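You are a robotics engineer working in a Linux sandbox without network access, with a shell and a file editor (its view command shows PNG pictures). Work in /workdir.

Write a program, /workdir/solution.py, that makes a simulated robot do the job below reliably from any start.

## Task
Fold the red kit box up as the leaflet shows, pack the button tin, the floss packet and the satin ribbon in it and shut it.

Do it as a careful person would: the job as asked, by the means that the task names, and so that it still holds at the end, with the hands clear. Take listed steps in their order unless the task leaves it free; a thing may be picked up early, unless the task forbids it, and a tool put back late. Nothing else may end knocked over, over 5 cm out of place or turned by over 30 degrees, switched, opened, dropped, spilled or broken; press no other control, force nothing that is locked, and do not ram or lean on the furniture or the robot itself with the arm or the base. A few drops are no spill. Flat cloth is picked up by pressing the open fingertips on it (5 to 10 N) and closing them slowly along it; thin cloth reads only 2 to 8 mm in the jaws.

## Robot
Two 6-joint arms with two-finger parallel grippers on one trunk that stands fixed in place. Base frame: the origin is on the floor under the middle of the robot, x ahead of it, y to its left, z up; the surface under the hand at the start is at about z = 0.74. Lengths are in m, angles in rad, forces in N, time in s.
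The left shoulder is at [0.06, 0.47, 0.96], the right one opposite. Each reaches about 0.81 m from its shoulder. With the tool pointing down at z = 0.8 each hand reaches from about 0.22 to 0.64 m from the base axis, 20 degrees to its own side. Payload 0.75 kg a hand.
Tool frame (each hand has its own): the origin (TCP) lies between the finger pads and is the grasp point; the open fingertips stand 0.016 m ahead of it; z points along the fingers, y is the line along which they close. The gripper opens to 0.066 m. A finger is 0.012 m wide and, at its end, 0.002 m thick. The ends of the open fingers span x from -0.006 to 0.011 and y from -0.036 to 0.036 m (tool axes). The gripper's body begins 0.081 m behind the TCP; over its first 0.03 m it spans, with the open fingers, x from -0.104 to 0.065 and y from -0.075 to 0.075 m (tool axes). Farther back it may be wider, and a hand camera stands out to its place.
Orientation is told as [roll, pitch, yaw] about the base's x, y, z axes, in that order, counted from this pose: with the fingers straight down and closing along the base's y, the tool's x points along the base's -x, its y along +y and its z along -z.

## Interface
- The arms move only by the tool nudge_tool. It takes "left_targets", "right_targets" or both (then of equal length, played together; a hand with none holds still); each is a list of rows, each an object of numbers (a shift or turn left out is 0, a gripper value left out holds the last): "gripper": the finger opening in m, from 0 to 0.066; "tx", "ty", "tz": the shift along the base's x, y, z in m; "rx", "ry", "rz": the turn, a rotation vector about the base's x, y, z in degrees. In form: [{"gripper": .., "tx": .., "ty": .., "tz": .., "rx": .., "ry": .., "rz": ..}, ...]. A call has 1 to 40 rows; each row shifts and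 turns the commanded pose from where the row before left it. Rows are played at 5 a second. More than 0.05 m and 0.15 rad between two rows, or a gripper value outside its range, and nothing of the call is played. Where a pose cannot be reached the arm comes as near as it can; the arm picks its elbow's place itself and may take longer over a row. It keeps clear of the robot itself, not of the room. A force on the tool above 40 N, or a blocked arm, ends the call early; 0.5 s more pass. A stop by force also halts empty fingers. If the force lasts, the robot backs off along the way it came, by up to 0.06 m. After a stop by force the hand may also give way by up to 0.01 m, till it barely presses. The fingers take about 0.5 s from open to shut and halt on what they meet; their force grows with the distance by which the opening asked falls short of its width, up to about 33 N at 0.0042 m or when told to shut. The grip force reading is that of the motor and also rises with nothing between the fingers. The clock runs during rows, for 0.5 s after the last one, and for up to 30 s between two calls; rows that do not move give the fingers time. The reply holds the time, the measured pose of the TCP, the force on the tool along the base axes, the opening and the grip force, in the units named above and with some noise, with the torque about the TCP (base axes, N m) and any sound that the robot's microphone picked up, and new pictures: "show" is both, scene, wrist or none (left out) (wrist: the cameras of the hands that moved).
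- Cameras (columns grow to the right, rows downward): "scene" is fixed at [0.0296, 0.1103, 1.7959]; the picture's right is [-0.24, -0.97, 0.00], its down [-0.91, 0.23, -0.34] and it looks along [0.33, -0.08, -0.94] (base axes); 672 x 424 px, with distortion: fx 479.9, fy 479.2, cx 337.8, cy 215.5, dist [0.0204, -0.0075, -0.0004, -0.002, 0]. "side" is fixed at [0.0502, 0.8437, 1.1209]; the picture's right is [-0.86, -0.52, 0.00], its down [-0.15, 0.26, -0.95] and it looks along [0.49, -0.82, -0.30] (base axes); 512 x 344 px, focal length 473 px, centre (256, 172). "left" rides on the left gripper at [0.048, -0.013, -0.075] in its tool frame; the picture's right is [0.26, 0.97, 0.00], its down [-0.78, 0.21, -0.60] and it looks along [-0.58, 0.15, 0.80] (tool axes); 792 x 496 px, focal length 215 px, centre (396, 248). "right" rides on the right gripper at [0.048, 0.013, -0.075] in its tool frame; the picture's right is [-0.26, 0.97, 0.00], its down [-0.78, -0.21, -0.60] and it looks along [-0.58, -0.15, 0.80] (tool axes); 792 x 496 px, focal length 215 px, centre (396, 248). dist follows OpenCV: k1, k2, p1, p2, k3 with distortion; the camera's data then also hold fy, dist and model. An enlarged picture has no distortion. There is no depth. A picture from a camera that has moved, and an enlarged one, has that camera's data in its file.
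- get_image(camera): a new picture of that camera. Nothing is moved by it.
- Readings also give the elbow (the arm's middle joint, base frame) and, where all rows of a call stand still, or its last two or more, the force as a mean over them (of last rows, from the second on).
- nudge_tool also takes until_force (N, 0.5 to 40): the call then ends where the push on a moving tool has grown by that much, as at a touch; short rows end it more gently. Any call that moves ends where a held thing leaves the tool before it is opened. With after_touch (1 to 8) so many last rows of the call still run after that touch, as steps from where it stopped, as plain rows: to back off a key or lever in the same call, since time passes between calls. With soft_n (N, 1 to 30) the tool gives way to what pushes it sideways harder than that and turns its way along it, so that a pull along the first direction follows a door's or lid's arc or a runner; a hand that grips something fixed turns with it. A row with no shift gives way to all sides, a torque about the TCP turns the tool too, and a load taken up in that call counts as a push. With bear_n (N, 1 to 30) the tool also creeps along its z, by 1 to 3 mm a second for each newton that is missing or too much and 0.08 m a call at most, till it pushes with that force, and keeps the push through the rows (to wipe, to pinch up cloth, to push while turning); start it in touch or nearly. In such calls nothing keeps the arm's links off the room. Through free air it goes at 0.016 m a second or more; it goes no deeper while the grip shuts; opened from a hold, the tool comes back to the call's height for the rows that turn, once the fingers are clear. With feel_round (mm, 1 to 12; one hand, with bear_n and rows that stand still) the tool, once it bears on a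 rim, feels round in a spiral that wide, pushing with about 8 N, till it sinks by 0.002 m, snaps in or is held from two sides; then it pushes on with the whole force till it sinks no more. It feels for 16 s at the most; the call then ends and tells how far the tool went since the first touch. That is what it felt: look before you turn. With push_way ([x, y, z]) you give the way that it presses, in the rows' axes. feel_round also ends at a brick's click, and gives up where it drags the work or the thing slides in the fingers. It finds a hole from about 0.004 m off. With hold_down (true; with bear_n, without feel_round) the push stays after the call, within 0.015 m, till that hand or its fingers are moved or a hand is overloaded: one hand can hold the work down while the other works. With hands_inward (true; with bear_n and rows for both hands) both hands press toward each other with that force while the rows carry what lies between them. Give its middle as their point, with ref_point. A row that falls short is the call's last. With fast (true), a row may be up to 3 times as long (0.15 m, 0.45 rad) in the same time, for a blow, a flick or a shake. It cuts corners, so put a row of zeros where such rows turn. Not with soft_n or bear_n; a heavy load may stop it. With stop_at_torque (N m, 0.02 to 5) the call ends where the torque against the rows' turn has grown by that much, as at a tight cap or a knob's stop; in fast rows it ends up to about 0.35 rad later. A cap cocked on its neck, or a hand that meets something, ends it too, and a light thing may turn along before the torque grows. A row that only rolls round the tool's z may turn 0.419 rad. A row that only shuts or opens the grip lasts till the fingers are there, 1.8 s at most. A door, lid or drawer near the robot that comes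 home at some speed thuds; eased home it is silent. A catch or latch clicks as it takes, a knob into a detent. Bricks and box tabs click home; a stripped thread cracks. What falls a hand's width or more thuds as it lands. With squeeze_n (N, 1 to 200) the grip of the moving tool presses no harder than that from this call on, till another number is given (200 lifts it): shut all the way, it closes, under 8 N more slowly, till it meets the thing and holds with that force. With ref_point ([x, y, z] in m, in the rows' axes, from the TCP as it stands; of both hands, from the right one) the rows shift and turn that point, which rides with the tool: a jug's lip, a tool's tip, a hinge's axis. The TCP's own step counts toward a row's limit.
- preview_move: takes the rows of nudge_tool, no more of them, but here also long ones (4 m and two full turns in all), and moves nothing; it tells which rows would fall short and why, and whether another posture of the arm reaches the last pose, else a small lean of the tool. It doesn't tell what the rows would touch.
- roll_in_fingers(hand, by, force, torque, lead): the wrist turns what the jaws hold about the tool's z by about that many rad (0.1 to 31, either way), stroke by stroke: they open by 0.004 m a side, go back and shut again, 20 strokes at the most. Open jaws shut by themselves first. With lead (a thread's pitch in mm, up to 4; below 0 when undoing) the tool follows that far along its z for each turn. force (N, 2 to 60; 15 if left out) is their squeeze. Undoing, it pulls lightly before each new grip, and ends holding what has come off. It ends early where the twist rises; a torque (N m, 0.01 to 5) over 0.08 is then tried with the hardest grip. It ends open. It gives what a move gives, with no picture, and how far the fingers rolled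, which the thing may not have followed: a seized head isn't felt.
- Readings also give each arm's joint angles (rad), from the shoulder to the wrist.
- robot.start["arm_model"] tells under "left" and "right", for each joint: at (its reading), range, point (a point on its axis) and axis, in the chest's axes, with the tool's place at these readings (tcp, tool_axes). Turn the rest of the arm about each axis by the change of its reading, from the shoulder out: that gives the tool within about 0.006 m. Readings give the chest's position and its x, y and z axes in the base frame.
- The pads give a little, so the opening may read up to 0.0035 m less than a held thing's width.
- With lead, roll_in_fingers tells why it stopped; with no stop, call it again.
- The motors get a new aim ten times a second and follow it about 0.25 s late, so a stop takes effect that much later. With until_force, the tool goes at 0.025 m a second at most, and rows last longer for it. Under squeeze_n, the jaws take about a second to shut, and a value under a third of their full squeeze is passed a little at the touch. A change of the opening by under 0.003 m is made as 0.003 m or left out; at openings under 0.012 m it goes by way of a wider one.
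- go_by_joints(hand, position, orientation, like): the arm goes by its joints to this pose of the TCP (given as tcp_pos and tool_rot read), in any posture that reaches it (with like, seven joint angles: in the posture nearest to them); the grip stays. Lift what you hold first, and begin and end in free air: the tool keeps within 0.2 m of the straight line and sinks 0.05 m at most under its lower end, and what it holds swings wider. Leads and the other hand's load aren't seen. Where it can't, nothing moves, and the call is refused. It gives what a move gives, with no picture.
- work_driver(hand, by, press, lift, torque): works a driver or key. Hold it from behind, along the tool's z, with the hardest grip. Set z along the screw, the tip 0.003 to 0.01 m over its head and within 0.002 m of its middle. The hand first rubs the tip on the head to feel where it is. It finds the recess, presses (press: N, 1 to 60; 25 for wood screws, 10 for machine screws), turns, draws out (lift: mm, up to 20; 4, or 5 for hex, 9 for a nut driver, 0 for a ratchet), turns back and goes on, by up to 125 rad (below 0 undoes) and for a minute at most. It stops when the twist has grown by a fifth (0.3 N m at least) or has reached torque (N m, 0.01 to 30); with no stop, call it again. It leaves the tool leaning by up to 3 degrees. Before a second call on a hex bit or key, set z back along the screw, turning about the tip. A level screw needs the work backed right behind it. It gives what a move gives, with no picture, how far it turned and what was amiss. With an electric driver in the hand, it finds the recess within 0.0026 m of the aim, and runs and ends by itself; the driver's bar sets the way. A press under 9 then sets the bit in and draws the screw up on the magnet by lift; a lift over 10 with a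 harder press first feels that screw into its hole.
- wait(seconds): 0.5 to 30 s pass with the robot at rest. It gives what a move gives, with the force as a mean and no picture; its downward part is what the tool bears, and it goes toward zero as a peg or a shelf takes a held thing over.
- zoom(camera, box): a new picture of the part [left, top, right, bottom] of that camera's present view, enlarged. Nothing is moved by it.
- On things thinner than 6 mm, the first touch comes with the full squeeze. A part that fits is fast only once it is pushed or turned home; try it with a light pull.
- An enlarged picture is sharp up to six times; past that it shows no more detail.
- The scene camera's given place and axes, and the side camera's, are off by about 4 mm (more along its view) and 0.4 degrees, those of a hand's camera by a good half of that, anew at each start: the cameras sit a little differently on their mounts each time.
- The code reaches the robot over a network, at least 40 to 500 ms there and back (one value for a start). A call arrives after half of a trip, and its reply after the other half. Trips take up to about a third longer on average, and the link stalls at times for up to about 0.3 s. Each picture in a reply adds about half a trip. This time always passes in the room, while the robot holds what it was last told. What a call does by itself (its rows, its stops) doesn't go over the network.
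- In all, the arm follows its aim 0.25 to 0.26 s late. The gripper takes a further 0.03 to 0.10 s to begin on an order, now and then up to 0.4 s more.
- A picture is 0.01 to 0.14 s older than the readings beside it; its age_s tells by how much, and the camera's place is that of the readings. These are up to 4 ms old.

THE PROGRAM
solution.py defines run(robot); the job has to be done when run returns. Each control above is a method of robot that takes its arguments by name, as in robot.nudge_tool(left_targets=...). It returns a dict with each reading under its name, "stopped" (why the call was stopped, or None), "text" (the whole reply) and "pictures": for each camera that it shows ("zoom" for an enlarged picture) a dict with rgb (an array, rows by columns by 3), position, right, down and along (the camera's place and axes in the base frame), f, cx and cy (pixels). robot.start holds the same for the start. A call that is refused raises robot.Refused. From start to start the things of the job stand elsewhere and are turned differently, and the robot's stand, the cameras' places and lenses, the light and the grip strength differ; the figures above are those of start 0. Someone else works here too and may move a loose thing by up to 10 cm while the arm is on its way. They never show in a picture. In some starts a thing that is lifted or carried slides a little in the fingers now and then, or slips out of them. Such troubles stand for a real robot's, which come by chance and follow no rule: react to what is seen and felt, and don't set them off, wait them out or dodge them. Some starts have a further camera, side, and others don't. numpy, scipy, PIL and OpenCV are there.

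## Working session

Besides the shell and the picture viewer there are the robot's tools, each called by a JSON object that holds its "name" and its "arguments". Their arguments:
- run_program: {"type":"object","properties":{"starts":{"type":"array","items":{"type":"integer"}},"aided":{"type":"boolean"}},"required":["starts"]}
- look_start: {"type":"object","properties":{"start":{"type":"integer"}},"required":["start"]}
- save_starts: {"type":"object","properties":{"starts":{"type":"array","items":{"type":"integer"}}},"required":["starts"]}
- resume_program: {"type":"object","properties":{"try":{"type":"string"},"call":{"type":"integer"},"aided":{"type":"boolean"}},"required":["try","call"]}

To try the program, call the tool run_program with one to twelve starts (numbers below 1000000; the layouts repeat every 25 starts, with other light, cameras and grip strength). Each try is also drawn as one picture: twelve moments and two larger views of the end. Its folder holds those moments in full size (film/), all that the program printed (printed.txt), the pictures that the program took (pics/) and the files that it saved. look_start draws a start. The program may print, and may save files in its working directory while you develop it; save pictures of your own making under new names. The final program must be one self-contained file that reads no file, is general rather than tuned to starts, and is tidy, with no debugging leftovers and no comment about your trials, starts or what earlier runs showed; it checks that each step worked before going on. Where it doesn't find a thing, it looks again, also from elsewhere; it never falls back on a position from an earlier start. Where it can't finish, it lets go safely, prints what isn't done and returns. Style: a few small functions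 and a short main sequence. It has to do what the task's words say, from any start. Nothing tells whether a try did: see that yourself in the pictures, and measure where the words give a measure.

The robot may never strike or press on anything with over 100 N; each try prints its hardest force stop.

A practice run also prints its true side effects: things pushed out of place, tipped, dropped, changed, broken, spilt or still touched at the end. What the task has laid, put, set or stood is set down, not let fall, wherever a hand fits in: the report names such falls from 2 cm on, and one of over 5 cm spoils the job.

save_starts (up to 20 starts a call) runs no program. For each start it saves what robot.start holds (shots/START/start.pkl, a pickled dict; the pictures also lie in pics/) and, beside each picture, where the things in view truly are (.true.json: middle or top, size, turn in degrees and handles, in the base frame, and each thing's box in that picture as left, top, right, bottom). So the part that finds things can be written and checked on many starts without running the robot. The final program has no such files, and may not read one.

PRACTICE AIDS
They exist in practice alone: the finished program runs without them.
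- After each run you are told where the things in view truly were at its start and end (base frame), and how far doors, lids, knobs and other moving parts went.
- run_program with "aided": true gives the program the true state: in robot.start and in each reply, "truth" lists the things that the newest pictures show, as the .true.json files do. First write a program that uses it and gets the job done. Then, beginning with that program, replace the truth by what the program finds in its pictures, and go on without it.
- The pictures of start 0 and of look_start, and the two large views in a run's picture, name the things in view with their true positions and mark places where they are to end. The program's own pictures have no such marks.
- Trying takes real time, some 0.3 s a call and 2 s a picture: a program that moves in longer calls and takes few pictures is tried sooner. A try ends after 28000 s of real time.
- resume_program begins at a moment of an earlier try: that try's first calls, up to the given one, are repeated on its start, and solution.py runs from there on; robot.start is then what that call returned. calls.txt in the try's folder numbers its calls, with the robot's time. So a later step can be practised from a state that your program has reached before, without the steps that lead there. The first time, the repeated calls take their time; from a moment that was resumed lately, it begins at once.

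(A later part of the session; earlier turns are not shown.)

```bash
cd /workdir; cat src/b_arm.py src/c_box.py; cat dev/all.py; tail -22 runs/103_start233/calls.txt
```

```text
# -------------------------------------------------------------------- arms

UPPER_ARM, ELBOW_BEND, FOREARM, HAND = np.hypot(300, 60), np.arctan2(60, 300), 300.0, 200.0
JOINT_LOW = np.array([-3.0, -1.7, 0.3, -2.8, 0.25, -2.95])
JOINT_HIGH = np.array([3.0, 1.19, 3.0, 2.8, 2.1, 2.95])
JOINT_LAG = np.array([6, 11, 7.5, 3, 2.5, 5]) * 1e-3
JOINT_DROOP = np.array([0, 21, 0, 0, 0, 0]) * 1e-3
JOINT_STIFFNESS = np.array([85, 240, 240, 60, 125, 40]) * 1e3
OPEN, SHUT = 66.0, 0.0
ROW_TIME, STILL = 0.2, {"tx": 0.0}


def about_y(a):
    return np.array([[np.cos(a), 0, np.sin(a)], [0, 1, 0], [-np.sin(a), 0, np.cos(a)]])


def about_z(a):
    return np.array([[np.cos(a), -np.sin(a), 0], [np.sin(a), np.cos(a), 0], [0, 0, 1]])


def tool_axes(back, bulge):
    """Tool axes with the wrist toward `back` and the gripper's bulky side toward `bulge`."""
    z = -unit(back)
    y = unit(np.cross(bulge, z))
    return np.array([np.cross(y, z), y, z]).T


def fingertip(R, opening, finger=None, toward=(), depth=0):
    """Offset from the TCP to the fingertips' middle, or to the tip of the finger on the side `finger`.

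    For each direction in `toward`, it is moved out to the surface of the fingers' last `depth` mm.
    """
    sides = (1, -1) if finger is None else (np.sign(R[:, 1] @ finger),)
    corners = np.array([R @ [x, side * (opening / 2 + y), 16 - d] for d in (0, depth) for side in sides
                        for x in (-3.5 - 0.4 * d, 7.5 + 0.25 * d) for y in (-0.35 + 0.1 * d, 1.15 + 0.45 * d)])
    middle = corners[:len(corners) // 2].mean(axis=0)
    return middle + sum((way * max((corners - middle) @ way) for way in toward), np.zeros(3))


class Arm:
    """One arm: its kinematics, its calibration and the moves that it makes."""

    def __init__(self, robot, name):
        self.robot, self.name = robot, name
        self.side = 1 if name == "left" else -1
        self.shoulder = np.array([60.0, 470.0 * self.side, 960.0])
        self.zero, self.mount = np.zeros(6), np.eye(4)
        self.other, self.taken_at, self.clicks = None, None, 0
        self.start_from(robot.start)

    def start_from(self, reply):
        """Plan on from the readings of an arm at rest, which hangs a little below its command."""
        self.take_readings(reply)
        self.planned, self.drag, self.load = self.joints, np.sign(JOINT_DROOP), np.zeros(3)
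        self.aim = self.forward(self.joints - JOINT_DROOP)
        self.sent = self.planned, self.aim, self.drag, self.load

    def take_readings(self, reply):
        a, s = reply[self.name + "_joint angles"], self.side
        self.joints = np.array([-s * a[0], a[1], a[3], -s * a[4], a[5], -s * a[6]])
        self.opening = 1000 * reply[self.name + "_gripper_width"]

    def forward(self, q):
        forearm = about_z(q[0]) @ about_y(q[1] + q[2])
        R = forearm @ about_z(q[3]) @ about_y(q[4]) @ about_z(q[5])
        elbow = self.shoulder + about_z(q[0]) @ about_y(q[1] + ELBOW_BEND)[:, 2] * UPPER_ARM
        return pose(elbow + forearm[:, 2] * FOREARM + R[:, 2] * HAND, R)

    def inverse(self, T):
        """The joint readings that put the tool at T, or None if it is out of reach."""
        w = T[:3, 3] - T[:3, 2] * HAND - self.shoulder
        d = norm(w)
        if not 100 < d < UPPER_ARM + FOREARM:
            return None
        lift = np.arccos((UPPER_ARM ** 2 + d ** 2 - FOREARM ** 2) / (2 * UPPER_ARM * d))
        elbow = np.arccos((UPPER_ARM ** 2 + FOREARM ** 2 - d ** 2) / (2 * UPPER_ARM * FOREARM))
        q = [np.arctan2(w[1], w[0]), np.arccos(w[2] / d) - lift - ELBOW_BEND, np.pi - elbow + ELBOW_BEND]
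        M = (about_z(q[0]) @ about_y(q[1] + q[2])).T @ T[:3, :3]
        q += [np.arctan2(M[1, 2], M[0, 2]), np.arccos(np.clip(M[2, 2], -1, 1)), np.arctan2(M[2, 1], -M[2, 0])]
        q = np.array(q) - self.zero
        return q if np.all((JOINT_LOW < q) & (q < JOINT_HIGH)) else None

    def reaches(self, *poses):
        return all(self.inverse(T) is not None for T in poses)

    def solve(self, T):
        q = self.inverse(T)
        if q is None:
            raise Trouble(f"the {self.name} hand can't reach {T[:3, 3].round()}")
        return q

    @property
    def goal(self):
        return self.forward(self.planned + self.zero)

    @property
    def tool(self):
        return self.forward(self.joints + self.zero)

    def command(self, q):
        """The joint command that, with sag, friction and the load, brings the joints to q."""
        T = self.forward(q)
        out = T[:2, 2] @ [np.cos(q[0]), np.sin(q[0])]
        upper, fore = np.sin(q[1] + ELBOW_BEND), np.sin(q[1] + q[2])
        sag = [0, 5.2 * upper + 24.5 * fore + 6.1 * out, 2.9 * fore + 1.3 * out, 0, 4.8 * out, 0]
        levers = np.array([carry(self.forward(q + dq) - T, 16 * Z) for dq in 1e-4 * np.eye(6)]) / 1e-4
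        return q - 1e-3 * np.array(sag) + JOINT_LAG * self.drag + levers @ self.load / JOINT_STIFFNESS

    def line(self, start, *poses):
        """Joint path along straight lines from `start` through the poses."""
        return [self.solve(T) for A, B in zip((start, *poses), poses) for T in way_between(A, B)]

    def toward(self, T):
        """Joint path along as much of the straight line to T as is in reach."""
        return [self.planned, *map(self.solve, filter(self.reaches, way_between(self.goal, T)))]

    def rows(self, path, speeds, seconds=0.0):
        """Rows that follow a joint path with a gentle start and end."""
        path = np.array([self.planned, *path])
        tools = [self.forward(q) for q in path]
        shift = norm(np.diff([T[:3, 3] for T in tools], axis=0), axis=1) / speeds
        swing = np.array([norm(rotation_between(A, B)) for A, B in zip(tools, tools[1:])]) / 30
        spin = abs(np.diff(path, axis=0)).max(axis=1) / 0.7
        clock = np.r_[0, np.cumsum(np.max([shift, swing, spin], axis=0) + 1e-9)]
        count = int(np.ceil(max(clock[-1], seconds) / ROW_TIME)) + 2
        k = np.arange(count)
        pace = np.cumsum(np.minimum(1, np.minimum((k + 1) / 2, (count - k) / 4)))
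        times = pace / pace[-1] * clock[-1]
        return sum((self.step(np.array([np.interp(t, clock, joint) for joint in path.T])) for t in times), [])

    def step(self, q):
        """The rows that aim the joints at q."""
        self.drag = np.clip(self.drag + (q - self.planned) / 0.005, -1, 1)
        T = self.forward(self.command(q))
        step = np.r_[(T[:3, 3] - self.aim[:3, 3]) / 1000, rotation_between(self.aim, T)]
        parts = 1 + int(max(norm(step[:3]) / 0.049, norm(step[3:]) / 8.5))
        self.planned, self.aim = q, T
        return [dict(zip(("tx", "ty", "tz", "rx", "ry", "rz"), (step / parts).tolist()))] * parts

    def bear(self, load):
        """The rows that make the fingertips push with this force from now on."""
        rows = []
        for self.load in np.linspace(self.load, load, 4)[1:]:
            rows += self.step(self.planned)
        return rows

    def move(self, *poses, speed=50, seconds=0.0):
        """The rows for straight lines through the poses."""
        return self.rows(self.line(self.goal, *poses), speed, seconds)

    def send(self, rows, **options):
        play({self: rows}, **options)

    def go(self, *poses, speed=50):
        self.send(self.move(*poses, speed=speed))

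    def above(self, T, height):
        """T raised to a height over the table, and drawn toward the shoulder if the reach asks for it."""
        rise, home = max(0, TABLE + height - T[2, 3]), unit((self.shoulder - T[:3, 3]) * [1, 1, 0])
        options = [pose(rise * (Z + share * home)) @ T for share in (0, 0.15, 0.3, 0.6, 1)]
        return next(filter(self.reaches, options), options[0])

    def fly(self, T, opening=None, height=90):
        """Up, over through free air, and down to T."""
        above = self.above(T, height)
        up = self.toward(self.above(self.goal, height))
        over = list(np.linspace(up[-1], self.solve(above), 30)[1:])
        down = self.line(above, T)
        rows = self.rows(up + over + down, np.repeat([120, 200, 120], [len(up), len(over), len(down)]))
        if opening is not None:
            clear = min(len(rows) - 1, 2 + len(up) // 4)
            rows[clear] = dict(rows[clear], gripper=opening / 1000)
        self.send(rows)
        self.take_up_slack(0.3)

    def forget_unsent(self):
        """Go back to the last command that the robot got, after a move couldn't be planned to its end."""
        self.planned, self.aim, self.drag, self.load = self.sent

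    def take_up_slack(self, share):
        """In free air: put this share of the joints' error down to a drift of the command."""
        self.aim = self.forward(self.command(self.planned) + share * (self.joints - self.planned))

    def grip(self, opening, squeeze=200):
        """Set the fingers, and return the opening that they came to."""
        self.send([{"gripper": opening / 1000}, STILL], squeeze_n=squeeze)
        return self.opening


def play(plans, **options):
    """Play each arm's rows, all at the same time. A stop halts both arms, also the one that had no rows."""
    count, first = max(map(len, plans.values())), next(iter(plans))
    for k in range(0, count, 40):
        targets = {arm.name + "_targets": (rows + [STILL] * count)[k:min(count, k + 40)] for arm, rows in plans.items()}
        reply = first.robot.nudge_tool(**targets, **options)
        first.clicks += str(reply.get("heard")).count("click")
        stop = reply["stopped"] or next((text for key, text in reply.items() if "out of reach" in key), None)
        if stop:
            for arm in (first, first.other) if reply["stopped"] else plans:
                arm.start_from(reply)
            raise Slip(stop) if "left the tool" in stop else Trouble(stop)
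        for arm in plans:
            arm.take_readings(reply)
            arm.sent = arm.planned, arm.aim, arm.drag, arm.load

# ----------------------------------------------------------------- the box
# Box axes: x toward the far side, y toward the front wall, z up, origin in the
# middle of the base. With the lid on the left, that frame is a mirror image.

CARD = 1.6
ENDS = {"far": 1, "near": -1}


def mirrored(outline):
    return [(-x, y) for x, y in reversed(outline)]


def both_halves(outline):
    return outline + mirrored(outline)


def box_panels():
    """name: (parent, direction away from the crease, place of the crease, flat outline)"""
    panels = {
        "base": (None, Y, 0, both_halves([(81, -84.6), (81, 84.6)])),
        "front": ("base", Y, 84.6, both_halves([(81.7, 84.6), (81.7, 136.6)])),
        "rim": ("front", Y, 136.6, both_halves([(78.5, 136.6), (78.5, 141.5)])),
        "inner": ("rim", Y, 141.5, both_halves([(78.5, 141.5), (75.4, 191.5), (62.4, 191.5),
                                                (59.8, 193.6), (29, 193.6), (26.5, 191.5)])),
        "back": ("base", -Y, 84.6, both_halves([(80.8, -136.4), (80.8, -84.6)])),
        "lid": ("back", -Y, 136.4, both_halves([(77.6, -298.5), (77.6, -136.4)])),
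        "flap": ("lid", -Y, 298.5, both_halves([(61.3, -343.3), (73.5, -298.5)])),
    }
    side = [(81, -82.2), (133, -82.2), (133, 82.2), (81, 82.2)]
    front_ear = [(131.3, 82.2), (131.3, 122.5), (121, 141.8), (83.4, 141.8), (83.4, 82.2)]
    back_ear = [(83.5, -82.2), (83.5, -138.9), (121.4, -138.9), (131.3, -119.5), (131.3, -82.2)]
    wing = [(77.6, -294.3), (122.3, -276.3), (122.3, -190.7), (113.3, -173.2), (104, -158.9),
            (95, -149.2), (85.5, -143), (77.6, -141.5)]
    for end, out, shape in (("far", X, list), ("near", -X, mirrored)):
        panels[end + " side"] = ("base", out, 81, shape(side))
        panels[end + " front ear"] = (end + " side", Y, 82.2, shape(front_ear))
        panels[end + " back ear"] = (end + " side", -Y, 82.2, shape(back_ear))
        panels[end + " wing"] = ("lid", out, 77.6, shape(wing))
    return panels


PANELS = box_panels()
SLOT = [(26.3, 78), (26.3, 82), (63.3, 82), (63.3, 78)]
SLOTS = [SLOT, mirrored(SLOT)]


class Box:
    """Where the box lies, and how far each crease is folded; the inner wall's angle includes the rim's."""

    def __init__(self, frame, angles=None):
        self.frame = frame
        self.angles = dict(angles or dict.fromkeys(PANELS, 0.0))

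    @property
    def yaw(self):
        return np.degrees(np.arctan2(self.frame[1, 0], self.frame[0, 0]))

    def folded(self, angles):
        return Box(self.frame, {**self.angles, **angles})

    def panel(self, name):
        """The transform from the flat blank to where this panel is now."""
        parent, out, crease, _ = PANELS[name]
        if parent is None:
            return self.frame
        angle = self.angles[name] - (self.angles["rim"] if name == "inner" else 0)
        return self.panel(parent) @ turn(np.cross(out, Z), angle, out * crease)

    def spot(self, name, along, out, above=0.0):
        """A place on a panel: along its crease, out from it, and above its inner face's plane."""
        _, direction, crease, _ = PANELS[name]
        sideways = abs(np.cross(direction, Z))
        return carry(self.panel(name), sideways * along + direction * (crease + out) + Z * above)

    def way(self, direction, name="base"):
        return self.panel(name)[:3, :3] @ direction

    def slope(self, name):
        """How steeply a panel rises from its crease."""
        return np.degrees(np.arcsin(self.way(PANELS[name][1], name)[2]))

    @property
    def top(self):
        """The height of the highest corner over the table."""
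        return max(carry(self.panel(name), np.pad(panel[3], ((0, 0), (0, 1))))[:, 2].max()
                   for name, panel in PANELS.items()) - TABLE

    @property
    def front_hangs_loose(self):
        return self.angles["rim"] < 90 and max(self.angles[name] for name in ("front", "rim", "inner")) > 6

    def axes(self, lean, bulge):
        """Tool axes with the wrist leaning by so many degrees toward the box's x and y."""
        return tool_axes(self.way([*np.tan(np.radians(lean)), 1]), self.way(bulge))


def lying_at(x, y, yaw, hand_side):
    """Frame of a box whose front wall faces the left (+1) or the right (-1) arm."""
    return pose((x, y, TABLE + CARD / 2), about_z(np.radians(yaw)) @ np.diag([1, hand_side, 1]))

def script(job): steps(job)
474 1296.2 s nudge_tool
475 1298.7 s nudge_tool
476 1314.4 s wait
477 1318.3 s nudge_tool
478 1324.0 s wait
479 1327.7 s nudge_tool
480 1330.4 s nudge_tool
481 1330.6 s get_image
482 1332.8 s get_image
483 1335.9 s nudge_tool
484 1338.0 s nudge_tool
485 1339.3 s nudge_tool
486 1341.4 s nudge_tool
487 1343.5 s nudge_tool
488 1343.7 s get_image
489 1346.2 s get_image
490 1348.5 s nudge_tool
491 1350.2 s nudge_tool
492 1351.5 s nudge_tool
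493 1352.6 s nudge_tool
494 1354.3 s nudge_tool
495 1359.5 s nudge_tool
```

```bash
cd /workdir; cat src/g_pack.py; ls runs/103_start230/pics | grep png | tr '\n' ' '
```

```text
# --------------------------------------------------------------- the items

PLACES_IN_BOX = {TIN: (28, 30), FLOSS: (-30, 23), SPOOL: (21, -42)}
WORK_AREAS = [(595, -320, 165), (535, -395, 275)]  # far limit, limit on the lid's side, limit on the front's
GRASP_HEIGHT, ITEM_SQUEEZE = 4, 8
HAND_OUTLINE = [(-115, 0, 0), (0, 78, 0), (62, 0, 0), (0, -78, 0)]
LADEN_HAND = [60, 78, 95, 140, 200], [-34, 50, 65, 65, 150]  # its underside, with a margin: out from the TCP, and up


def half_spans(name, yaw):
    """How far an item that is turned by yaw reaches along x and along y."""
    return norm(about_z(np.radians(yaw))[:2, :2] * ITEMS[name], axis=1) / 2


def in_work_area(job, places, spans):
    x, y = places[..., 0], job.side * places[..., 1]
    return np.any([(x < far + spans[0]) & (low - spans[1] < y) & (y < high + spans[1])
                   for far, low, high in WORK_AREAS], axis=0)


def over_card(box, places):
    """Which of these places on the table the box covers."""
    return (first_hit(panel_frames(box), 1e5 * Z, level(places, 0).reshape(-1, 3))[0] >= 0).reshape(places.shape[:-1])


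def footprint(job, name):
    """Places all over an item."""
    place, grid = job.items[name], np.mgrid[-0.5:0.5:9j, -0.5:0.5:9j].reshape(2, -1).T
    return place[:2] + grid * ITEMS[name] @ about_z(np.radians(place[2]))[:2, :2].T


def card_edges(box):
    return placed(panel_frames(box), EDGE_POINT)


def in_the_way(job, name):
    """Whether an item lies where the folding needs room, or on the card, which would drag it along."""
    place = job.items[name]
    return in_work_area(job, place, half_spans(name, place[2])) or over_card(job.box, footprint(job, name)).any()


def in_box(job, name):
    place = job.items[name]
    middle = carry(inv(job.box.frame), level(place[:2], 0))[:2]
    return np.all(abs(middle) + half_spans(name, place[2] - job.box.yaw) < 86)


def room_around(job, name, places):
    """The distance from these places to the nearest other item."""
    return np.min([norm(places - place[:2], axis=-1) for other, place in job.items.items() if other != name], axis=0)


def locate(job, name):
    job.items[name] = search(job, "the " + name, lambda view: find_item(view, name))


def sight(job, view, name, expected=None):
    """Note where the view shows an item. False if it doesn't."""
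    place = find_item(view, name, job.items.get(name, 0 * Z) if expected is None else expected)
    if place is not None:
        job.items[name] = place
    return place is not None


def clear_of_obstacles(job, T):
    """The gripper's body is high enough to overhang the foot of the leaflet, which leans back."""
    corners = carry(T, HAND_OUTLINE)[:, :2]
    return all(xy[0] < 632 or norm(job.obstacles - xy, axis=1).min(initial=99) > 30 for xy in corners)


def straight_down(place, yaw):
    """The pose with the fingers straight down around an item at this place."""
    R = tool_axes(Z, about_z(np.radians(yaw))[:, 0])
    return pose(level(place[:2], GRASP_HEIGHT) - fingertip(R, SHUT), R)


def finger_room(job, name, T):
    """The gap between the fingers, just open around an item at T, and the standing card or another item."""
    others = [level(footprint(job, other), ITEM_HEIGHT) for other in job.items if other != name]
    x, y, z = carry(inv(T), np.vstack([card_edges(job.box), *others])).T
    up = 16 - z
    return np.maximum(abs(x) - 7 - 0.3 * up, abs(y) - ITEMS[name][1] / 2 - 7 - 0.45 * up)[up > 0].min()


def upright_over(job, arm, place, yaws):
    """The easiest of these upright poses that the hand can take, or None."""
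    poses = [straight_down(place, yaw) for yaw in yaws]
    farther = pose([5, -5 * arm.side, 0])
    poses = [T for T in poses if arm.reaches(T, farther @ T, raised(T, 75)) and clear_of_obstacles(job, T)]
    return min(poses, key=lambda T: norm(rotation_between(arm.goal, T)), default=None)


def leaning_onto(job, arm, name):
    """The pose for an item that is too far off for an upright grasp: around the spool, or on top of the others."""
    place = level(job.items[name][:2], GRASP_HEIGHT if name == SPOOL else ITEM_HEIGHT)
    home = unit((arm.shoulder - place) * [1, 1, 0])
    for short, lean in product((0, 4, 8, 12), np.arange(0.4, 1.3, 0.05)):
        R = tool_axes(Z + lean * home, -home)
        T = pose(place + short * home - fingertip(R, SHUT, toward=[-Z]), R)
        if arm.reaches(pose(-7 * home) @ T, T, raised(T, 75)):
            return T
    raise Trouble(f"the {name} is out of reach")


def roomy_grasp(job, arm, name, least_room=-4):
    """The easiest upright pose around an item that leaves the fingers this much room, or None."""
    place = job.items[name]
    yaws = range(0, 360, 30) if name == SPOOL else (place[2], place[2] + 180)
    yaws = [yaw for yaw in yaws if finger_room(job, name, straight_down(place, yaw)) > least_room]
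    return upright_over(job, arm, place, yaws)


def approach(job, arm, name):
    for least_room in (-4, -np.inf):
        T = roomy_grasp(job, arm, name, least_room)
        if T is not None:
            return T
    return leaning_onto(job, arm, name)


def leans(T):
    return T[2, 2] > -0.99


def close_in(job, arm, name, height):
    """Come down over an item, and follow it if it has been moved. Returns the pose at it, or None if it is lost."""
    T = approach(job, arm, name)
    job.fly(arm, raised(T, height), OPEN)
    for attempt in range(5):
        if not sight(job, job.view(arm), name):
            break
        T = leaning_onto(job, arm, name) if attempt and leans(T) else approach(job, arm, name)
        if norm((raised(T, 28) - arm.goal)[:3, 3]) < 5 and norm(rotation_between(arm.goal, T)) < 6:
            return T
        arm.fly(raised(T, 28), height=85)
    return None


def pull_in(job, arm, name, T):
    """Slide an item toward the shoulder: the spool between the fingers, the others under a fingertip."""
    place, home = job.items[name][:2], unit((arm.shoulder - T[:3, 3]) * [1, 1, 0])
    ways = [70 * about_z(angle) @ home for angle in (0, 0.4, -0.4, 0.8, -0.8)]
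    way = max(ways, key=lambda way: min(105, room_around(job, name, place + way[:2])))
    while not arm.reaches(pose(way) @ T, raised(pose(way) @ T, 30)) and norm(way) > 5:
        way *= 0.8
    if name != SPOOL:
        T = pose(-4 * home) @ T
        arm.grip(SHUT)
        arm.send(arm.move(T, speed=30) + arm.bear(-7 * Z) + arm.move(pose(way) @ T))
        let_up(arm)
    elif grasp(job, arm, name, T):
        arm.go(pose(way) @ arm.goal)
        release(arm)
    job.items[name][:2] += way[:2]


def grasp(job, arm, name, T):
    """Take the item that the hand is right over. False if the fingers don't find it."""
    if not leans(T) and finger_room(job, name, T) < 9:
        arm.grip(ITEMS[name][1] + 12)
    arm.go(pose((arm.goal - arm.tool)[:3, 3]) @ T, speed=30)
    if abs(arm.grip(SHUT, ITEM_SQUEEZE) - ITEMS[name][1]) < 7:
        arm.taken_at = arm.goal
    else:
        arm.grip(OPEN)
    return arm.taken_at is not None


def release(arm):
    arm.grip(min(OPEN, arm.opening + 12))
    arm.taken_at = None
    arm.go(arm.above(arm.goal, 90), speed=80)


def skimming(job, arm, *poses):
    """The way through these upright poses at the height at which the laden hand just clears the items and the card."""
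    joints = [arm.planned, *map(arm.solve, poses)]
    stops = [np.r_[T[:3, 3], q + arm.zero] for T, q in zip((arm.goal, *poses), joints)]
    steps = np.vstack([np.linspace(a, b, 60) for a, b in zip(stops, stops[1:])])
    edges, places = card_edges(job.box), steps[:, :2]
    heights = np.max(edges[:, 2] - np.interp(cdist(places, edges[:, :2]), *LADEN_HAND), axis=1, initial=TABLE + 58)
    steps[:, 2] = np.max(heights - 0.7 * cdist(places, places), axis=1)
    return np.array([pose(step[:3], arm.forward(step[3:])[:3, :3]) for step in steps])


def low_way(job, arm, T, yaws):
    """The way to carry an item to T: first away from the leaflet, and round the lid's far side if that is lower."""
    def lane(x):
        stops = [upright_over(job, arm, (x, y), yaws) for y in np.linspace(arm.goal[1, 3], T[1, 3])]
        return [stop for stop in stops if stop is not None]

    wide, close = lane(550), lane(510)
    back, bend = pose(min(0, 510 - arm.goal[0, 3]) * X) @ arm.goal, wide[:1] + wide[-1:] + close[-1:]
    best = skimming(job, arm, back, T)
    for way in skimming(job, arm, *bend, T), skimming(job, arm, back, *bend, T):
        lower = way[:, 2, 3].max() < best[:, 2, 3].max() - 20
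        if lower and arm.reaches(*way) and all(clear_of_obstacles(job, step) for step in way):
            best = way
    return best


def carry_to(job, arm, place, rim):
    """Carry the held item low, so that a slip does little harm, to just over the rim around a place."""
    yaws = place[2], place[2] + 180
    T = upright_over(job, arm, place, yaws)
    if T is None:
        raise Trouble(f"the {arm.name} hand can't set anything down at {np.round(place[:2])}")
    first, *rest = filter(arm.reaches, low_way(job, arm, T, yaws))
    arm.send(arm.move(first, speed=100) + arm.move(*rest, speed=150) + arm.move(raised(T, rim + 14), speed=100))
    arm.take_up_slack(0.3)


def set_down(job, arm, name, place, floor):
    """See how the item sits in the fingers, set it down at the place, and see where it lies."""
    drop = arm.tool[2, 3] - (TABLE + GRASP_HEIGHT + 16)
    held = find_item(job.view(arm), name, arm.tool[:3, 3], ITEM_HEIGHT + drop)
    over = pose([*(place[:2] - (arm.tool[:2, 3] if held is None else held[:2])), 0]) @ arm.goal
    arm.go(raised(over, -5), raised(over, floor - drop), speed=40)
    if arm.opening < ITEMS[name][1] / 2:
        raise Slip(f"the {name} has left the fingers")
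    release(arm)
    arm.grip(OPEN)
    if not sight(job, job.view(arm), name, place):
        locate(job, name)


def hand_for(job, name):
    left, right = job.arms
    return left if (PLACES_IN_BOX if in_box(job, name) else job.items)[name][1] > 0 else right


def relocate(job, name, done, put):
    """Pick an item up and put it elsewhere, till it is seen to lie where it should."""
    for attempt in range(8):
        if done():
            return
        arm = hand_for(job, name)
        park(arm.other)
        T = close_in(job, arm, name, 70 - 18 * (attempt % 2))
        if T is None:
            locate(job, name)
        elif done():
            return
        elif leans(T):
            pull_in(job, arm, name, T)
        elif grasp(job, arm, name, T):
            put(arm)
    raise Trouble(f"the {name} can't be moved")


def parking_place(job, view, name):
    """A bare spot in reach, on the item's side of the table, that the folding doesn't need; or None."""
    arm = hand_for(job, name)
    bare = bare_table(view) | (norm(MAP - job.items[name][:2], axis=-1) < 0.5 * ITEMS[name][0] + 8)
    bare &= ~over_card(job.box, MAP)
    free = (cv2.erode(np.uint8(bare), np.ones((48, 26))) > 0) & ~in_work_area(job, MAP, (55, 36))
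    free &= (room_around(job, name, MAP) > 105) & (abs(MAP[..., 0] - 435) < 135) & (arm.side * MAP[..., 1] > 0)
    spots = sorted(MAP[free], key=lambda spot: norm(spot - (450, 400 * arm.side)))
    return next((spot for spot in spots if upright_over(job, arm, spot, (0, 180)) is not None), None)


def move_aside(job, name):
    def put(arm):
        carry_to(job, arm, spot, 0)
        set_down(job, arm, name, spot, 0)
        park(arm)

    if in_the_way(job, name):
        spot = np.r_[search(job, "room for the " + name, lambda view: parking_place(job, view, name)), 0]
        relocate(job, name, lambda: not in_the_way(job, name), put)


def clear_table(job):
    """Move the items out of the part of the table that the folding needs."""
    view = job.scene()
    for name in ITEMS:
        if not sight(job, view, name) and name not in job.items:
            locate(job, name)
    for name in sorted(ITEMS, key=lambda name: job.items[name][0]):
        move_aside(job, name)


def pack(job, name):
    def spot():
        x, y = PLACES_IN_BOX[name]
        return np.r_[carry(job.box.frame, (x, job.side * y, 0))[:2], job.box.yaw + 90]

    def put(arm):
        carry_to(job, arm, spot(), 53)
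        y = job.box.frame[1, 3]
        look(job, arm, least_agreement=0.2)
        job.box.frame[1, 3] = y  # the item and the fingers hide the walls that would tell y
        set_down(job, arm, name, spot(), CARD)
        job.laid_in.add(name)

    def done():
        """An item that has fallen in is taken again and laid in its place, if the fingers fit around it."""
        return in_box(job, name) and (name in job.laid_in or roomy_grasp(job, hand_for(job, name), name) is None)

    relocate(job, name, done, put)
000_left.png 000_right.png 000_scene.png 000_side.png 003_scene.png 005_left.png 008_left.png 010_left.png 013_left.png 015_left.png 019_right.png 022_right.png 024_right.png 027_right.png 030_right.png 033_scene.png 034_scene.png 035_scene.png 038_scene.png 041_right.png 044_right.png 049_right.png 055_right.png 066_right.png 067_scene.png 072_right.png 078_right.png 085_right.png 091_right.png 099_right.png 100_scene.png 110_right.png 111_scene.png 115_right.png 121_right.png 129_right.png 130_scene.png 135_right.png 143_right.png 145_right.png 153_right.png 154_scene.png 163_right.png 164_scene.png 166_right.png 174_right.png 180_right.png 185_right.png 191_right.png 196_right.png 207_right.png 208_scene.png 213_right.png 220_right.png 221_scene.png 226_right.png 233_right.png 234_scene.png 268_right.png 269_scene.png 273_left.png 280_left.png 281_scene.png 289_right.png 290_scene.png 294_left.png 300_left.png 301_scene.png 309_right.png 310_scene.png 314_left.png 319_left.png 324_left.png 335_left.png 343_left.png 344_scene.png 352_right.png 353_scene.png 357_left.png 362_left.png 368_left.png 369_scene.png 377_right.png 378_scene.png 382_left.png 387_left.png 393_left.png 394_scene.png 399_left.png 405_left.png 406_scene.png 414_right.png 415_scene.png 422_right.png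 423_scene.png 427_left.png 439_left.png 447_left.png 451_left.png 453_left.png 457_left.png 458_left.png 464_left.png 467_left.png 469_left.png 481_right.png 484_left.png 486_left.png 488_left.png 493_left.png 494_left.png 499_left.png 502_right.png 504_right.png 508_right.png 509_right.png 514_right.png 517_scene.png 520_right.png 538_right.png 539_right.png 
```

```bash
cd /workdir; cat src/f_fold.py
```

```text
# ----------------------------------------------------------------- folding

def slide(job, target):
    """Slide the box to a place, with a fingertip of each hand on it."""
    angles, plans = job.box.angles, {}
    on_front = 0 if angles["front"] > 20 else 40 if angles["near side"] > 20 else 105
    spots = np.array([[0, on_front, CARD / 2], [0, -200, CARD / 2]])
    tracks = np.stack([carry(blend(job.box.frame, target, share), spots * (1 + share / 100))
                       for share in np.linspace(0, 1, 6)], axis=1)
    seconds = norm(tracks[:, -1] - tracks[:, 0], axis=1).max() / 60
    for arm, track in sorted(zip((job.front, job.rear), tracks), key=lambda hand: -norm(hand[0].load)):
        way = unit(track[-1] - track[0])
        track = track + np.outer(np.linspace(0, 8, 6), way)
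        for lean in (0.35, 0.6, 0.85):
            R = tool_axes(Z + lean * (arm.side * Y - 0.3 * X), X + arm.side * Y)
            start, *poses = (pose(place - fingertip(R, SHUT, toward=[-Z]), R) for place in track)
            if arm.reaches(start, raised(start, 90), poses[-1], raised(poses[-1], 70)):
                break
        let_up(arm)
        job.fly(arm, raised(start, 15), SHUT)
        plans[arm] = (arm.move(start, seconds=0.4) + arm.bear(-8 * Z) + arm.bear(4 * way - 8 * Z)
                      + arm.move(*poses, speed=200, seconds=seconds))
    play(plans)
    play({arm: arm.bear(0 * Z) + arm.move(raised(arm.goal, 70), speed=100) for arm in plans})
    job.box.frame = target
    stand_by(job, job.rear, 360)
    survey(job, job.front, doubt=10)


def press(job, arm, spot, R, load):
    """Set the shut fingers on a spot of the box and keep pushing."""
    T = pose(carry(job.box.frame, spot) - fingertip(R, SHUT, toward=[-Z]), R)
    let_up(arm)
    job.fly(arm, raised(T, 15), SHUT)
    arm.send(arm.move(T) + arm.bear(load))


def hold(job, arm, y, brace=np.zeros(3), lean=28):
    """Hold the box down on the table, braced against a push."""
    end = end_of(job, arm)
    press(job, arm, (0, y, CARD / 2), job.box.axes((0, lean) * end[:2], Y * end), brace - 25 * Z)


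def spread_for(name):
    """The opening that keeps the idle finger off the card, and the gripper off its neighbours."""
    return OPEN if PANELS[name][1][0] else 40


def at_edge(job, name, along, R, radius, angle=0, above=0):
    """The pose with a fingertip on the level of a panel's outer face, at this distance from its crease."""
    flat = Box(job.box.frame)
    outward = flat.way(PANELS[name][1])
    spot = flat.folded({name: angle}).spot(name, along, radius, above - CARD / 2)
    return pose(spot - fingertip(R, spread_for(name), outward, [-Z, -outward]), R)


def lift_edge(job, arm, name, at, length, force):
    """Push a fingertip against a flat panel's edge and swing it up."""
    flat, out = Box(job.box.frame), PANELS[name][1]
    outward = flat.way(out)
    job.fly(arm, at(length + 22, above=12), spread_for(name))
    arm.send(arm.move(at(length + 6)) + arm.bear(-6 * (Z + outward)) + arm.move(at(length - 2), speed=15)
             + arm.bear(-6 * Z - (force + 2) * outward) + 2 * [STILL])
    arm.send(arm.bear(-force * outward) + 2 * [STILL])
    rows = []
    for angle in (2, 6, 12, 18, 24, 30, 36, 42):
        arm.load = -force * flat.folded({name: angle / 2}).way(out, name)
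        rows += arm.step(arm.solve(at(length - 2, angle)))
    arm.send(rows + [STILL] + arm.bear(0 * Z) + arm.move(at(length + 10, 40), at(length + 22, 12)))
    job.box.angles[name] = 15


def set_ajar(job, arm, name, along, length, R):
    """Lift a panel by its edge till a finger fits under it; try harder, and at a slant, where the finger slips."""
    slanted = turn(np.cross(Z, job.box.way(PANELS[name][1])), 12)[:3, :3] @ R
    for force, axes in [(10, R), (15, R), (15, slanted)] * 3:
        if job.box.slope(name) > 6:
            return
        at = partial(at_edge, job, name, along, axes)
        outside = at(length + 24)
        if axes is R or arm.reaches(outside, at(length - 4, 42), arm.above(outside, job.headroom(arm) + 45)):
            lift_edge(job, arm, name, at, length, force)
            look(job, arm, name)
    if job.box.slope(name) <= 6:
        raise Trouble(f"the {name} doesn't come up")


def touching(box, name, along, out, R, opening, finger=None, depth=0):
    """The pose in which a fingertip touches a panel's outer face."""
    tip = fingertip(R, opening, finger, [box.way(Z, name)], depth)
    return pose(box.spot(name, along, out, -CARD / 2) - tip, R)


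def crease(job, arm, name, least, push):
    """Fold a panel over and hold it there, till it springs back to no less than `least` degrees."""
    top, extra, seconds = (least + 7) / 0.57, 0, 8
    survey(job, arm, name)
    for attempt in range(5):
        if job.box.angles[name] >= least:
            return
        if attempt and job.box.angles[name] > 45:
            extra, seconds = min(9, extra + least + 4 - job.box.angles[name]), seconds + 5
        way_back = push(min(172, top + extra))
        job.robot.wait(seconds=seconds)
        arm.go(*way_back)
        job.box.angles[name] = least + 4
        survey(job, arm, name)
    raise Trouble(f"the {name} doesn't stay folded")


def fold_flap(job, arm, name, least, along, length, R):
    """Get a finger under a flap that lies on the table, and fold it over."""
    outward = job.box.way(PANELS[name][1])

    def at(angle, out=length - 10):
        return touching(job.box.folded({name: angle}), name, along, out, R, spread_for(name), outward)

    def push(top):
        set_ajar(job, arm, name, along, length, R)
        first = max(job.box.angles[name] - 30, 3)
        job.fly(arm, at(first, length + 12), spread_for(name))
        arm.go(*map(at, np.linspace(first, top, 16)))
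        return map(at, np.linspace(top, least - 25, 10))

    crease(job, arm, name, least, push)


def fold_side(job, end):
    out = ENDS[end] * X
    hold(job, job.rear, -38, job.box.way(5 * out))
    fold_flap(job, job.front, end + " side", 83, 12, 52, job.box.axes((12 * out[0], 22), Y))


def fold_front_ear(job, end):
    """Take an ear between the slightly open fingers and turn it in."""
    arm, name, sign = job.front, end + " front ear", ENDS[end]

    def at(box, opening):
        R = tool_axes(Z, -sign * box.way(Y, name))
        return touching(box, name, sign * 101, 46, R, opening, -box.way(Z, name))

    def sweep(start, stop):
        return [at(job.box.folded({name: a, end + " side": 88}), 8) for a in np.linspace(start, stop, 14)]

    def push(top):
        job.fly(arm, pose(job.box.way(-10 * Z, name)) @ at(job.box, 26), 26)
        rows = arm.move(*sweep(job.box.angles[name], top))
        arm.send([dict(rows[0], gripper=0.008), *rows[1:]])
        return sweep(top, 70)

    crease(job, arm, name, 70, push)


def fold_front_ears(job):
    hold(job, job.rear, -110)
    for end in ENDS:
        fold_front_ear(job, end)


def hold_front_down(job):
    hold(job, job.rear, 95, job.box.way(5 * Y), lean=33)
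    job.box.angles["front"] = 0


def fold_front_wall(job):
    """Lift the wall's outer half, the inner wall, till a finger fits under it, and swing both up against the ears."""
    arm, R = job.front, job.box.axes((0, 38), X)

    def at(front, inner, out):
        return touching(job.box.folded({"front": front, "inner": inner}), "inner", 20, out, R, SHUT)

    def push(top):
        if job.box.slope("inner") <= 6:
            hold_front_down(job)
            set_ajar(job, arm, "inner", 0, 50, job.box.axes((22, 17), X))
        hold(job, job.rear, -60, job.box.way(5 * Y))
        first, upright = max(job.box.angles["front"] - 30, 0), (86, 35, 35)
        job.fly(arm, at(first, 3, 62), SHUT)
        arm.go(*(at(*shape) for shape in np.linspace((first, 3, 42), upright, 16)))
        job.box.angles["inner"] = 25
        return (at(*shape) for shape in np.linspace(upright, (25, 15, 35), 8))

    crease(job, arm, "front", 36, push)


def fold_inner_wall(job):
    """Bend the inner wall over. The front wall is held down, or this would force it in between the sides."""
    arm, R = job.front, job.box.axes((0, 38), X)

    def at(angle, out=32):
        return touching(job.box.folded({"rim": 0, "inner": angle}), "inner", 20, out, R, SHUT)

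    def push(top):
        set_ajar(job, arm, "inner", 0, 50, job.box.axes((22, 17), X))
        first = max(job.box.angles["inner"] - 30, 3)
        job.fly(arm, at(first, 62), SHUT)
        arm.go(*map(at, np.linspace(first, min(top, 148), 16), np.linspace(42, 32, 16)))
        job.box.angles["rim"] = 45  # either of the rim's two creases may keep the bend
        return map(at, np.linspace(min(top, 148), 50, 10))

    hold_front_down(job)
    crease(job, arm, "inner", 72, push)


def on_front_wall(box, angle, out=42, along=0):
    return touching(box.folded({"front": angle}), "front", along, out, box.axes((0, 35), X), OPEN, box.way(Y))


def raise_front_wall(job, angle):
    first = np.clip(job.box.angles["front"] - 30, 3, 18)
    job.fly(job.front, on_front_wall(job.box, first, 80), OPEN)
    job.front.go(*(on_front_wall(job.box, a) for a in np.linspace(first, angle, 12)))


def stand_front_wall(job):
    def push(top):
        set_ajar(job, job.front, "front", 0, 58, job.box.axes((0, 15), X))
        raise_front_wall(job, 86)
        return (on_front_wall(job.box, a) for a in np.linspace(86, 25, 8))

    hold(job, job.rear, -60, job.box.way(5 * Y))
    crease(job, job.front, "front", 36, push)


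def stand_side(job, end):
    """Push a side upright, so that its ear is low enough for the inner wall to pass over it."""
    name, R = end + " side", job.box.axes((0, 20), Y)
    outside, inside = (touching(job.box.folded({name: a}), name, 10, 42, R, OPEN, job.box.way(PANELS[name][1]))
                       for a in (62, 97))
    job.fly(job.front, outside, OPEN)
    job.front.send(job.front.move(inside) + 2 * [STILL] + job.front.move(outside))


def spanning(box, one, other):
    """Pose and opening that put the two fingertips on two spots."""
    R = tool_axes(Z - unit(other - one)[2] * unit(other - one), box.way(X))
    return pose((one + other) / 2 - fingertip(R, SHUT), R), min(OPEN, norm(other - one))


def follow(arm, stations, **options):
    """Go through poses and openings, one in each row."""
    rows = arm.move(stations[0][0], speed=100)
    rows = [dict(row, gripper=stations[0][1] / 1000) for row in rows]
    for T, opening in stations:
        rows += [dict(row, gripper=opening / 1000) for row in arm.step(arm.solve(T))]
    arm.send(rows, **options)


def straddling(box, roll):
    """One fingertip on the upright front wall and the other on the inner wall."""
    box = box.folded({"front": 85, "inner": roll, "rim": max(0, roll - 125)})
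    inner = box.spot("inner", 45, np.interp(roll, (110, 150), (42, 35)), -CARD / 2)
    return spanning(box, inner, box.spot("front", 45, min(42, inner[2] - TABLE), -CARD / 2))


def on_hem(box, y, lean):
    R = box.axes((0, lean), X)
    return pose(carry(box.frame, (45, y, 13)) - fingertip(R, SHUT), R)


@contextmanager
def despite_slip(holder):
    """The card may spring off a fingertip as it snaps in. That halts both arms, so hold the box down again."""
    load = holder.load
    with suppress(Slip):
        yield
    for attempt in range(5):
        if not holder.load.any():
            with suppress(Slip):
                holder.send(holder.bear(load))


def roll_over(job):
    """Roll the inner wall over the ears. False if an ear props it."""
    arm = job.front
    raise_front_wall(job, 80)
    arm.go(on_front_wall(job.box, 85, along=45))
    stations = [straddling(job.box, a) for a in np.linspace(min(job.box.angles["inner"] - 12, 76), 172, 24)]
    while stations:
        with despite_slip(job.rear):
            follow(arm, stations, squeeze_n=15)
        del stations[:2 + np.argmin([norm(carry(T - arm.goal, -50 * Z)) for T, _ in stations])]
    return carry(arm.tool, 16 * Z)[2] < TABLE + 47


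def pinch_hem(job):
    """Pinch the inner wall against the front wall, low down and with a rocking move. False if it jams or escapes."""
    arm = job.front
    closing = [(on_hem(job.box, y, -4), opening) for y, opening in np.linspace((75, 24), (81, SHUT), 5)]
    rocked, end = on_hem(job.box, 79, 12), on_hem(job.box, 82, 0)
    for attempt in range(4):
        with despite_slip(job.rear):
            arm.grip(24)
            follow(arm, closing)
            arm.send(arm.move(rocked, seconds=1) + arm.move(end, seconds=1))
            if arm.opening < 10:
                return arm.opening > 2
    return False


def seat_tabs(job):
    """Press on the rim with the other hand, and ease the pinch so that the tabs drop into their slots."""
    pincher, arm, R = job.front, job.rear, job.box.axes((-26, -4), Y)
    T = pose(carry(job.box.frame, (-55, 82, 56)) - fingertip(R, SHUT, toward=[-Z]), R)
    over, aside = T @ pose(-20 * Z), pose(job.box.way((0, -220, 30))) @ T
    let_up(arm)
    arm.go(pose(job.box.way((0, -60, 50))) @ arm.goal, speed=100)
    job.fly(arm, aside)
    arm.send(arm.move(over, speed=100) + arm.move(T))
    for force in (30, 18, 32):
        arm.send(arm.bear(-force * Z))
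        pincher.grip(12)
        pincher.grip(SHUT)
    pincher.grip(30)
    arm.send(arm.bear(0 * Z) + arm.move(over) + arm.move(aside, speed=100))


def front_stands(job):
    """An unlocked front wall springs back."""
    locked = {end + part: 90 for end in ENDS for part in (" side", " front ear")}
    locked.update(front=90, rim=90, inner=180)
    job.box.angles.update(locked)
    try:
        survey(job, job.front, "front")
        stands = job.box.angles["front"] > 78
    except Trouble:
        stands = False
    job.box.angles.update(locked if stands else dict(front=50, rim=45, inner=90))
    return stands


def lock_front_wall(job):
    """Roll the front wall over the ears and lock its two tabs, which click, in the base."""
    for attempt in range(5):
        hold(job, job.rear, -60, job.box.way(5 * Y))
        for end in ENDS:
            stand_side(job, end)
        pinched = roll_over(job) and pinch_hem(job)
        if pinched:
            seat_tabs(job)
        job.front.grip(OPEN)
        if (sum(arm.clicks for arm in job.arms) >= 2 or pinched and attempt >= 2) and front_stands(job):
            return
        survey(job, job.front, "front", "inner")
    raise Trouble("the front wall doesn't lock")


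def hold_by_rim(job):
    press(job, job.front, (0, 81, 53), job.box.axes((0, 30), Y), -12 * Z)


def fold_back_ear(job, end):
    """Sweep an ear round with one finger. It has to stay in past the back wall's crease, or it blocks that wall."""
    arm, name, R = job.rear, end + " back ear", job.box.axes((0, -8), -Y)

    def at(angle):
        return touching(job.box.folded({name: angle}), name, ENDS[end] * 111, 42, R, OPEN,
                        job.box.way(-ENDS[end] * X), depth=18)

    def push(top):
        first = job.box.angles[name] - 20 if job.box.angles[name] > 40 else min(job.box.angles[name], 0) - 16
        job.fly(arm, at(first), OPEN)
        arm.go(*map(at, np.linspace(first, top, 20)))
        return map(at, np.linspace(top, 70, 10))

    hold_by_rim(job)
    crease(job, arm, name, 88, push)


def on_flap(box, back, slope):
    """The pose that grips the lid's flap, which rises at this slope."""
    box = box.folded({"back": back, "lid": 0, "flap": slope - back})
    R = tool_axes(box.way(-Y, "flap"), box.way(X))
    return pose(box.spot("flap", 0, 22) - fingertip(R, SHUT), R)


def swing_lid(job, start, stop):
    """Swing the lid by its flap, pulled taut so that only the back wall's crease gives."""
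    arm, rows = job.rear, []
    for back, slope in np.linspace(start, stop, 2 + int(abs(np.subtract(stop, start)).max() / 3.5)):
        arm.load = job.box.folded({"back": back}).way(-4 * Y, "back")
        rows += arm.step(arm.solve(on_flap(job.box, back, slope)))
    arm.send(rows)
    job.box.angles.update(back=stop[0], flap=stop[1] - stop[0])


def take_flap(job, T):
    """Slide the lower finger under the flap, as clear of the table as the gap allows, and grip."""
    arm, entry = job.rear, raised(T, np.interp(job.box.angles["flap"], (8, 16), (0, 4)))
    job.fly(arm, pose(job.box.way(-28 * Y)) @ entry, 40)
    arm.go(entry)
    arm.grip(26)
    arm.go(T)
    arm.grip(SHUT, 15)


def leave_flap(arm):
    arm.send(arm.bear(0 * Z))
    arm.grip(36)
    arm.go(arm.goal @ pose(-60 * Z))


def hold_lid_down(job, x, y, brace):
    press(job, job.front, (x, y, CARD / 2), job.box.axes((0, 28), Y), job.box.way(brace) - 25 * Z)
    job.box.angles["back"] = 0


def fold_back_wall(job):
    """Lift the flap's edge to get hold of it, swing the back wall upright, and lay the lid down for its own folds."""
    arm, flat, upright = job.rear, (0, 48), (92, 76)
    hold_lid_down(job, 0, -160, -5 * Y)
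    survey(job, arm, "flap")
    set_ajar(job, arm, "flap", 0, 44.8, job.box.axes((16, -5), X))
    take_flap(job, on_flap(job.box, *flat))
    hold(job, job.front, 15, lean=20)
    swing_lid(job, flat, upright)
    look(job, arm, "back", doubt=1)
    reached = job.box.angles["back"]
    swing_lid(job, upright, flat)
    job.robot.wait(seconds=5)
    leave_flap(arm)
    survey(job, arm, "flap")
    if reached < 75:
        raise Trouble("the back wall doesn't come up")


def fold_wing(job, end):
    out = ENDS[end] * X
    hold_lid_down(job, -35 * out[0], -195, 5 * out)
    fold_flap(job, job.rear, end + " wing", 86, -255, 44.7, job.box.axes((12 * out[0], -18 - 6 * out[0]), -Y))


def fold_lid_flap(job):
    hold_lid_down(job, 0, -160, -5 * Y)
    fold_flap(job, job.rear, "flap", 58, 0, 44.8, job.box.axes((16, -5), X))


def lift_lid(job):
    """Swing the lid far enough up that it stays ajar, and bend the flap in again on the way down."""
    start, end = ((back, back + job.box.angles["flap"]) for back in (job.box.angles["back"], 24))
    top, bent = (82, 102), (24, 126)
    job.fly(job.rear, on_flap(job.box, *start), 40)
    job.rear.grip(SHUT, 15)
    for swing in (start, top), (top, bent):
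        swing_lid(job, *swing)
        job.robot.wait(seconds=3)
    swing_lid(job, bent, end)
    leave_flap(job.rear)


def under_lid(box, back):
    """The pose in which the shut fingers bear the lid from behind."""
    lean, out = np.interp(back, (13, 26), (56, 78)), np.interp(back, (20, 40, 90), (154, 130, 50))
    return touching(box.folded({"back": back, "lid": 0}), "lid", 0, out, box.axes((0, -lean), X), SHUT, depth=8)


def raise_back_wall(job):
    arm, first = job.rear, np.clip(0.72 * job.box.angles["back"], 12, 24)
    job.fly(arm, pose(job.box.way(-35 * Y)) @ under_lid(job.box, first), SHUT)
    arm.go(*(under_lid(job.box, a) for a in np.linspace(first, 90, 20)))


def stand_lid(job):
    """Lift the lid till a finger fits under it, and then push it upright again."""
    hold(job, job.front, 15, lean=20)
    for attempt in range(5):
        survey(job, job.rear, "back")
        if job.box.angles["back"] > 27:
            return let_up(job.front)
        if job.box.angles["back"] < 15:
            lift_lid(job)
            continue
        raise_back_wall(job)
        job.robot.wait(seconds=8)
        job.rear.go(*(under_lid(job.box, a) for a in np.linspace(90, 22, 16)))
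        job.rear.go(pose(job.box.way(-50 * Y)) @ job.rear.goal)
        job.box.angles["back"] = 34
    raise Trouble("the lid doesn't stay up")
```

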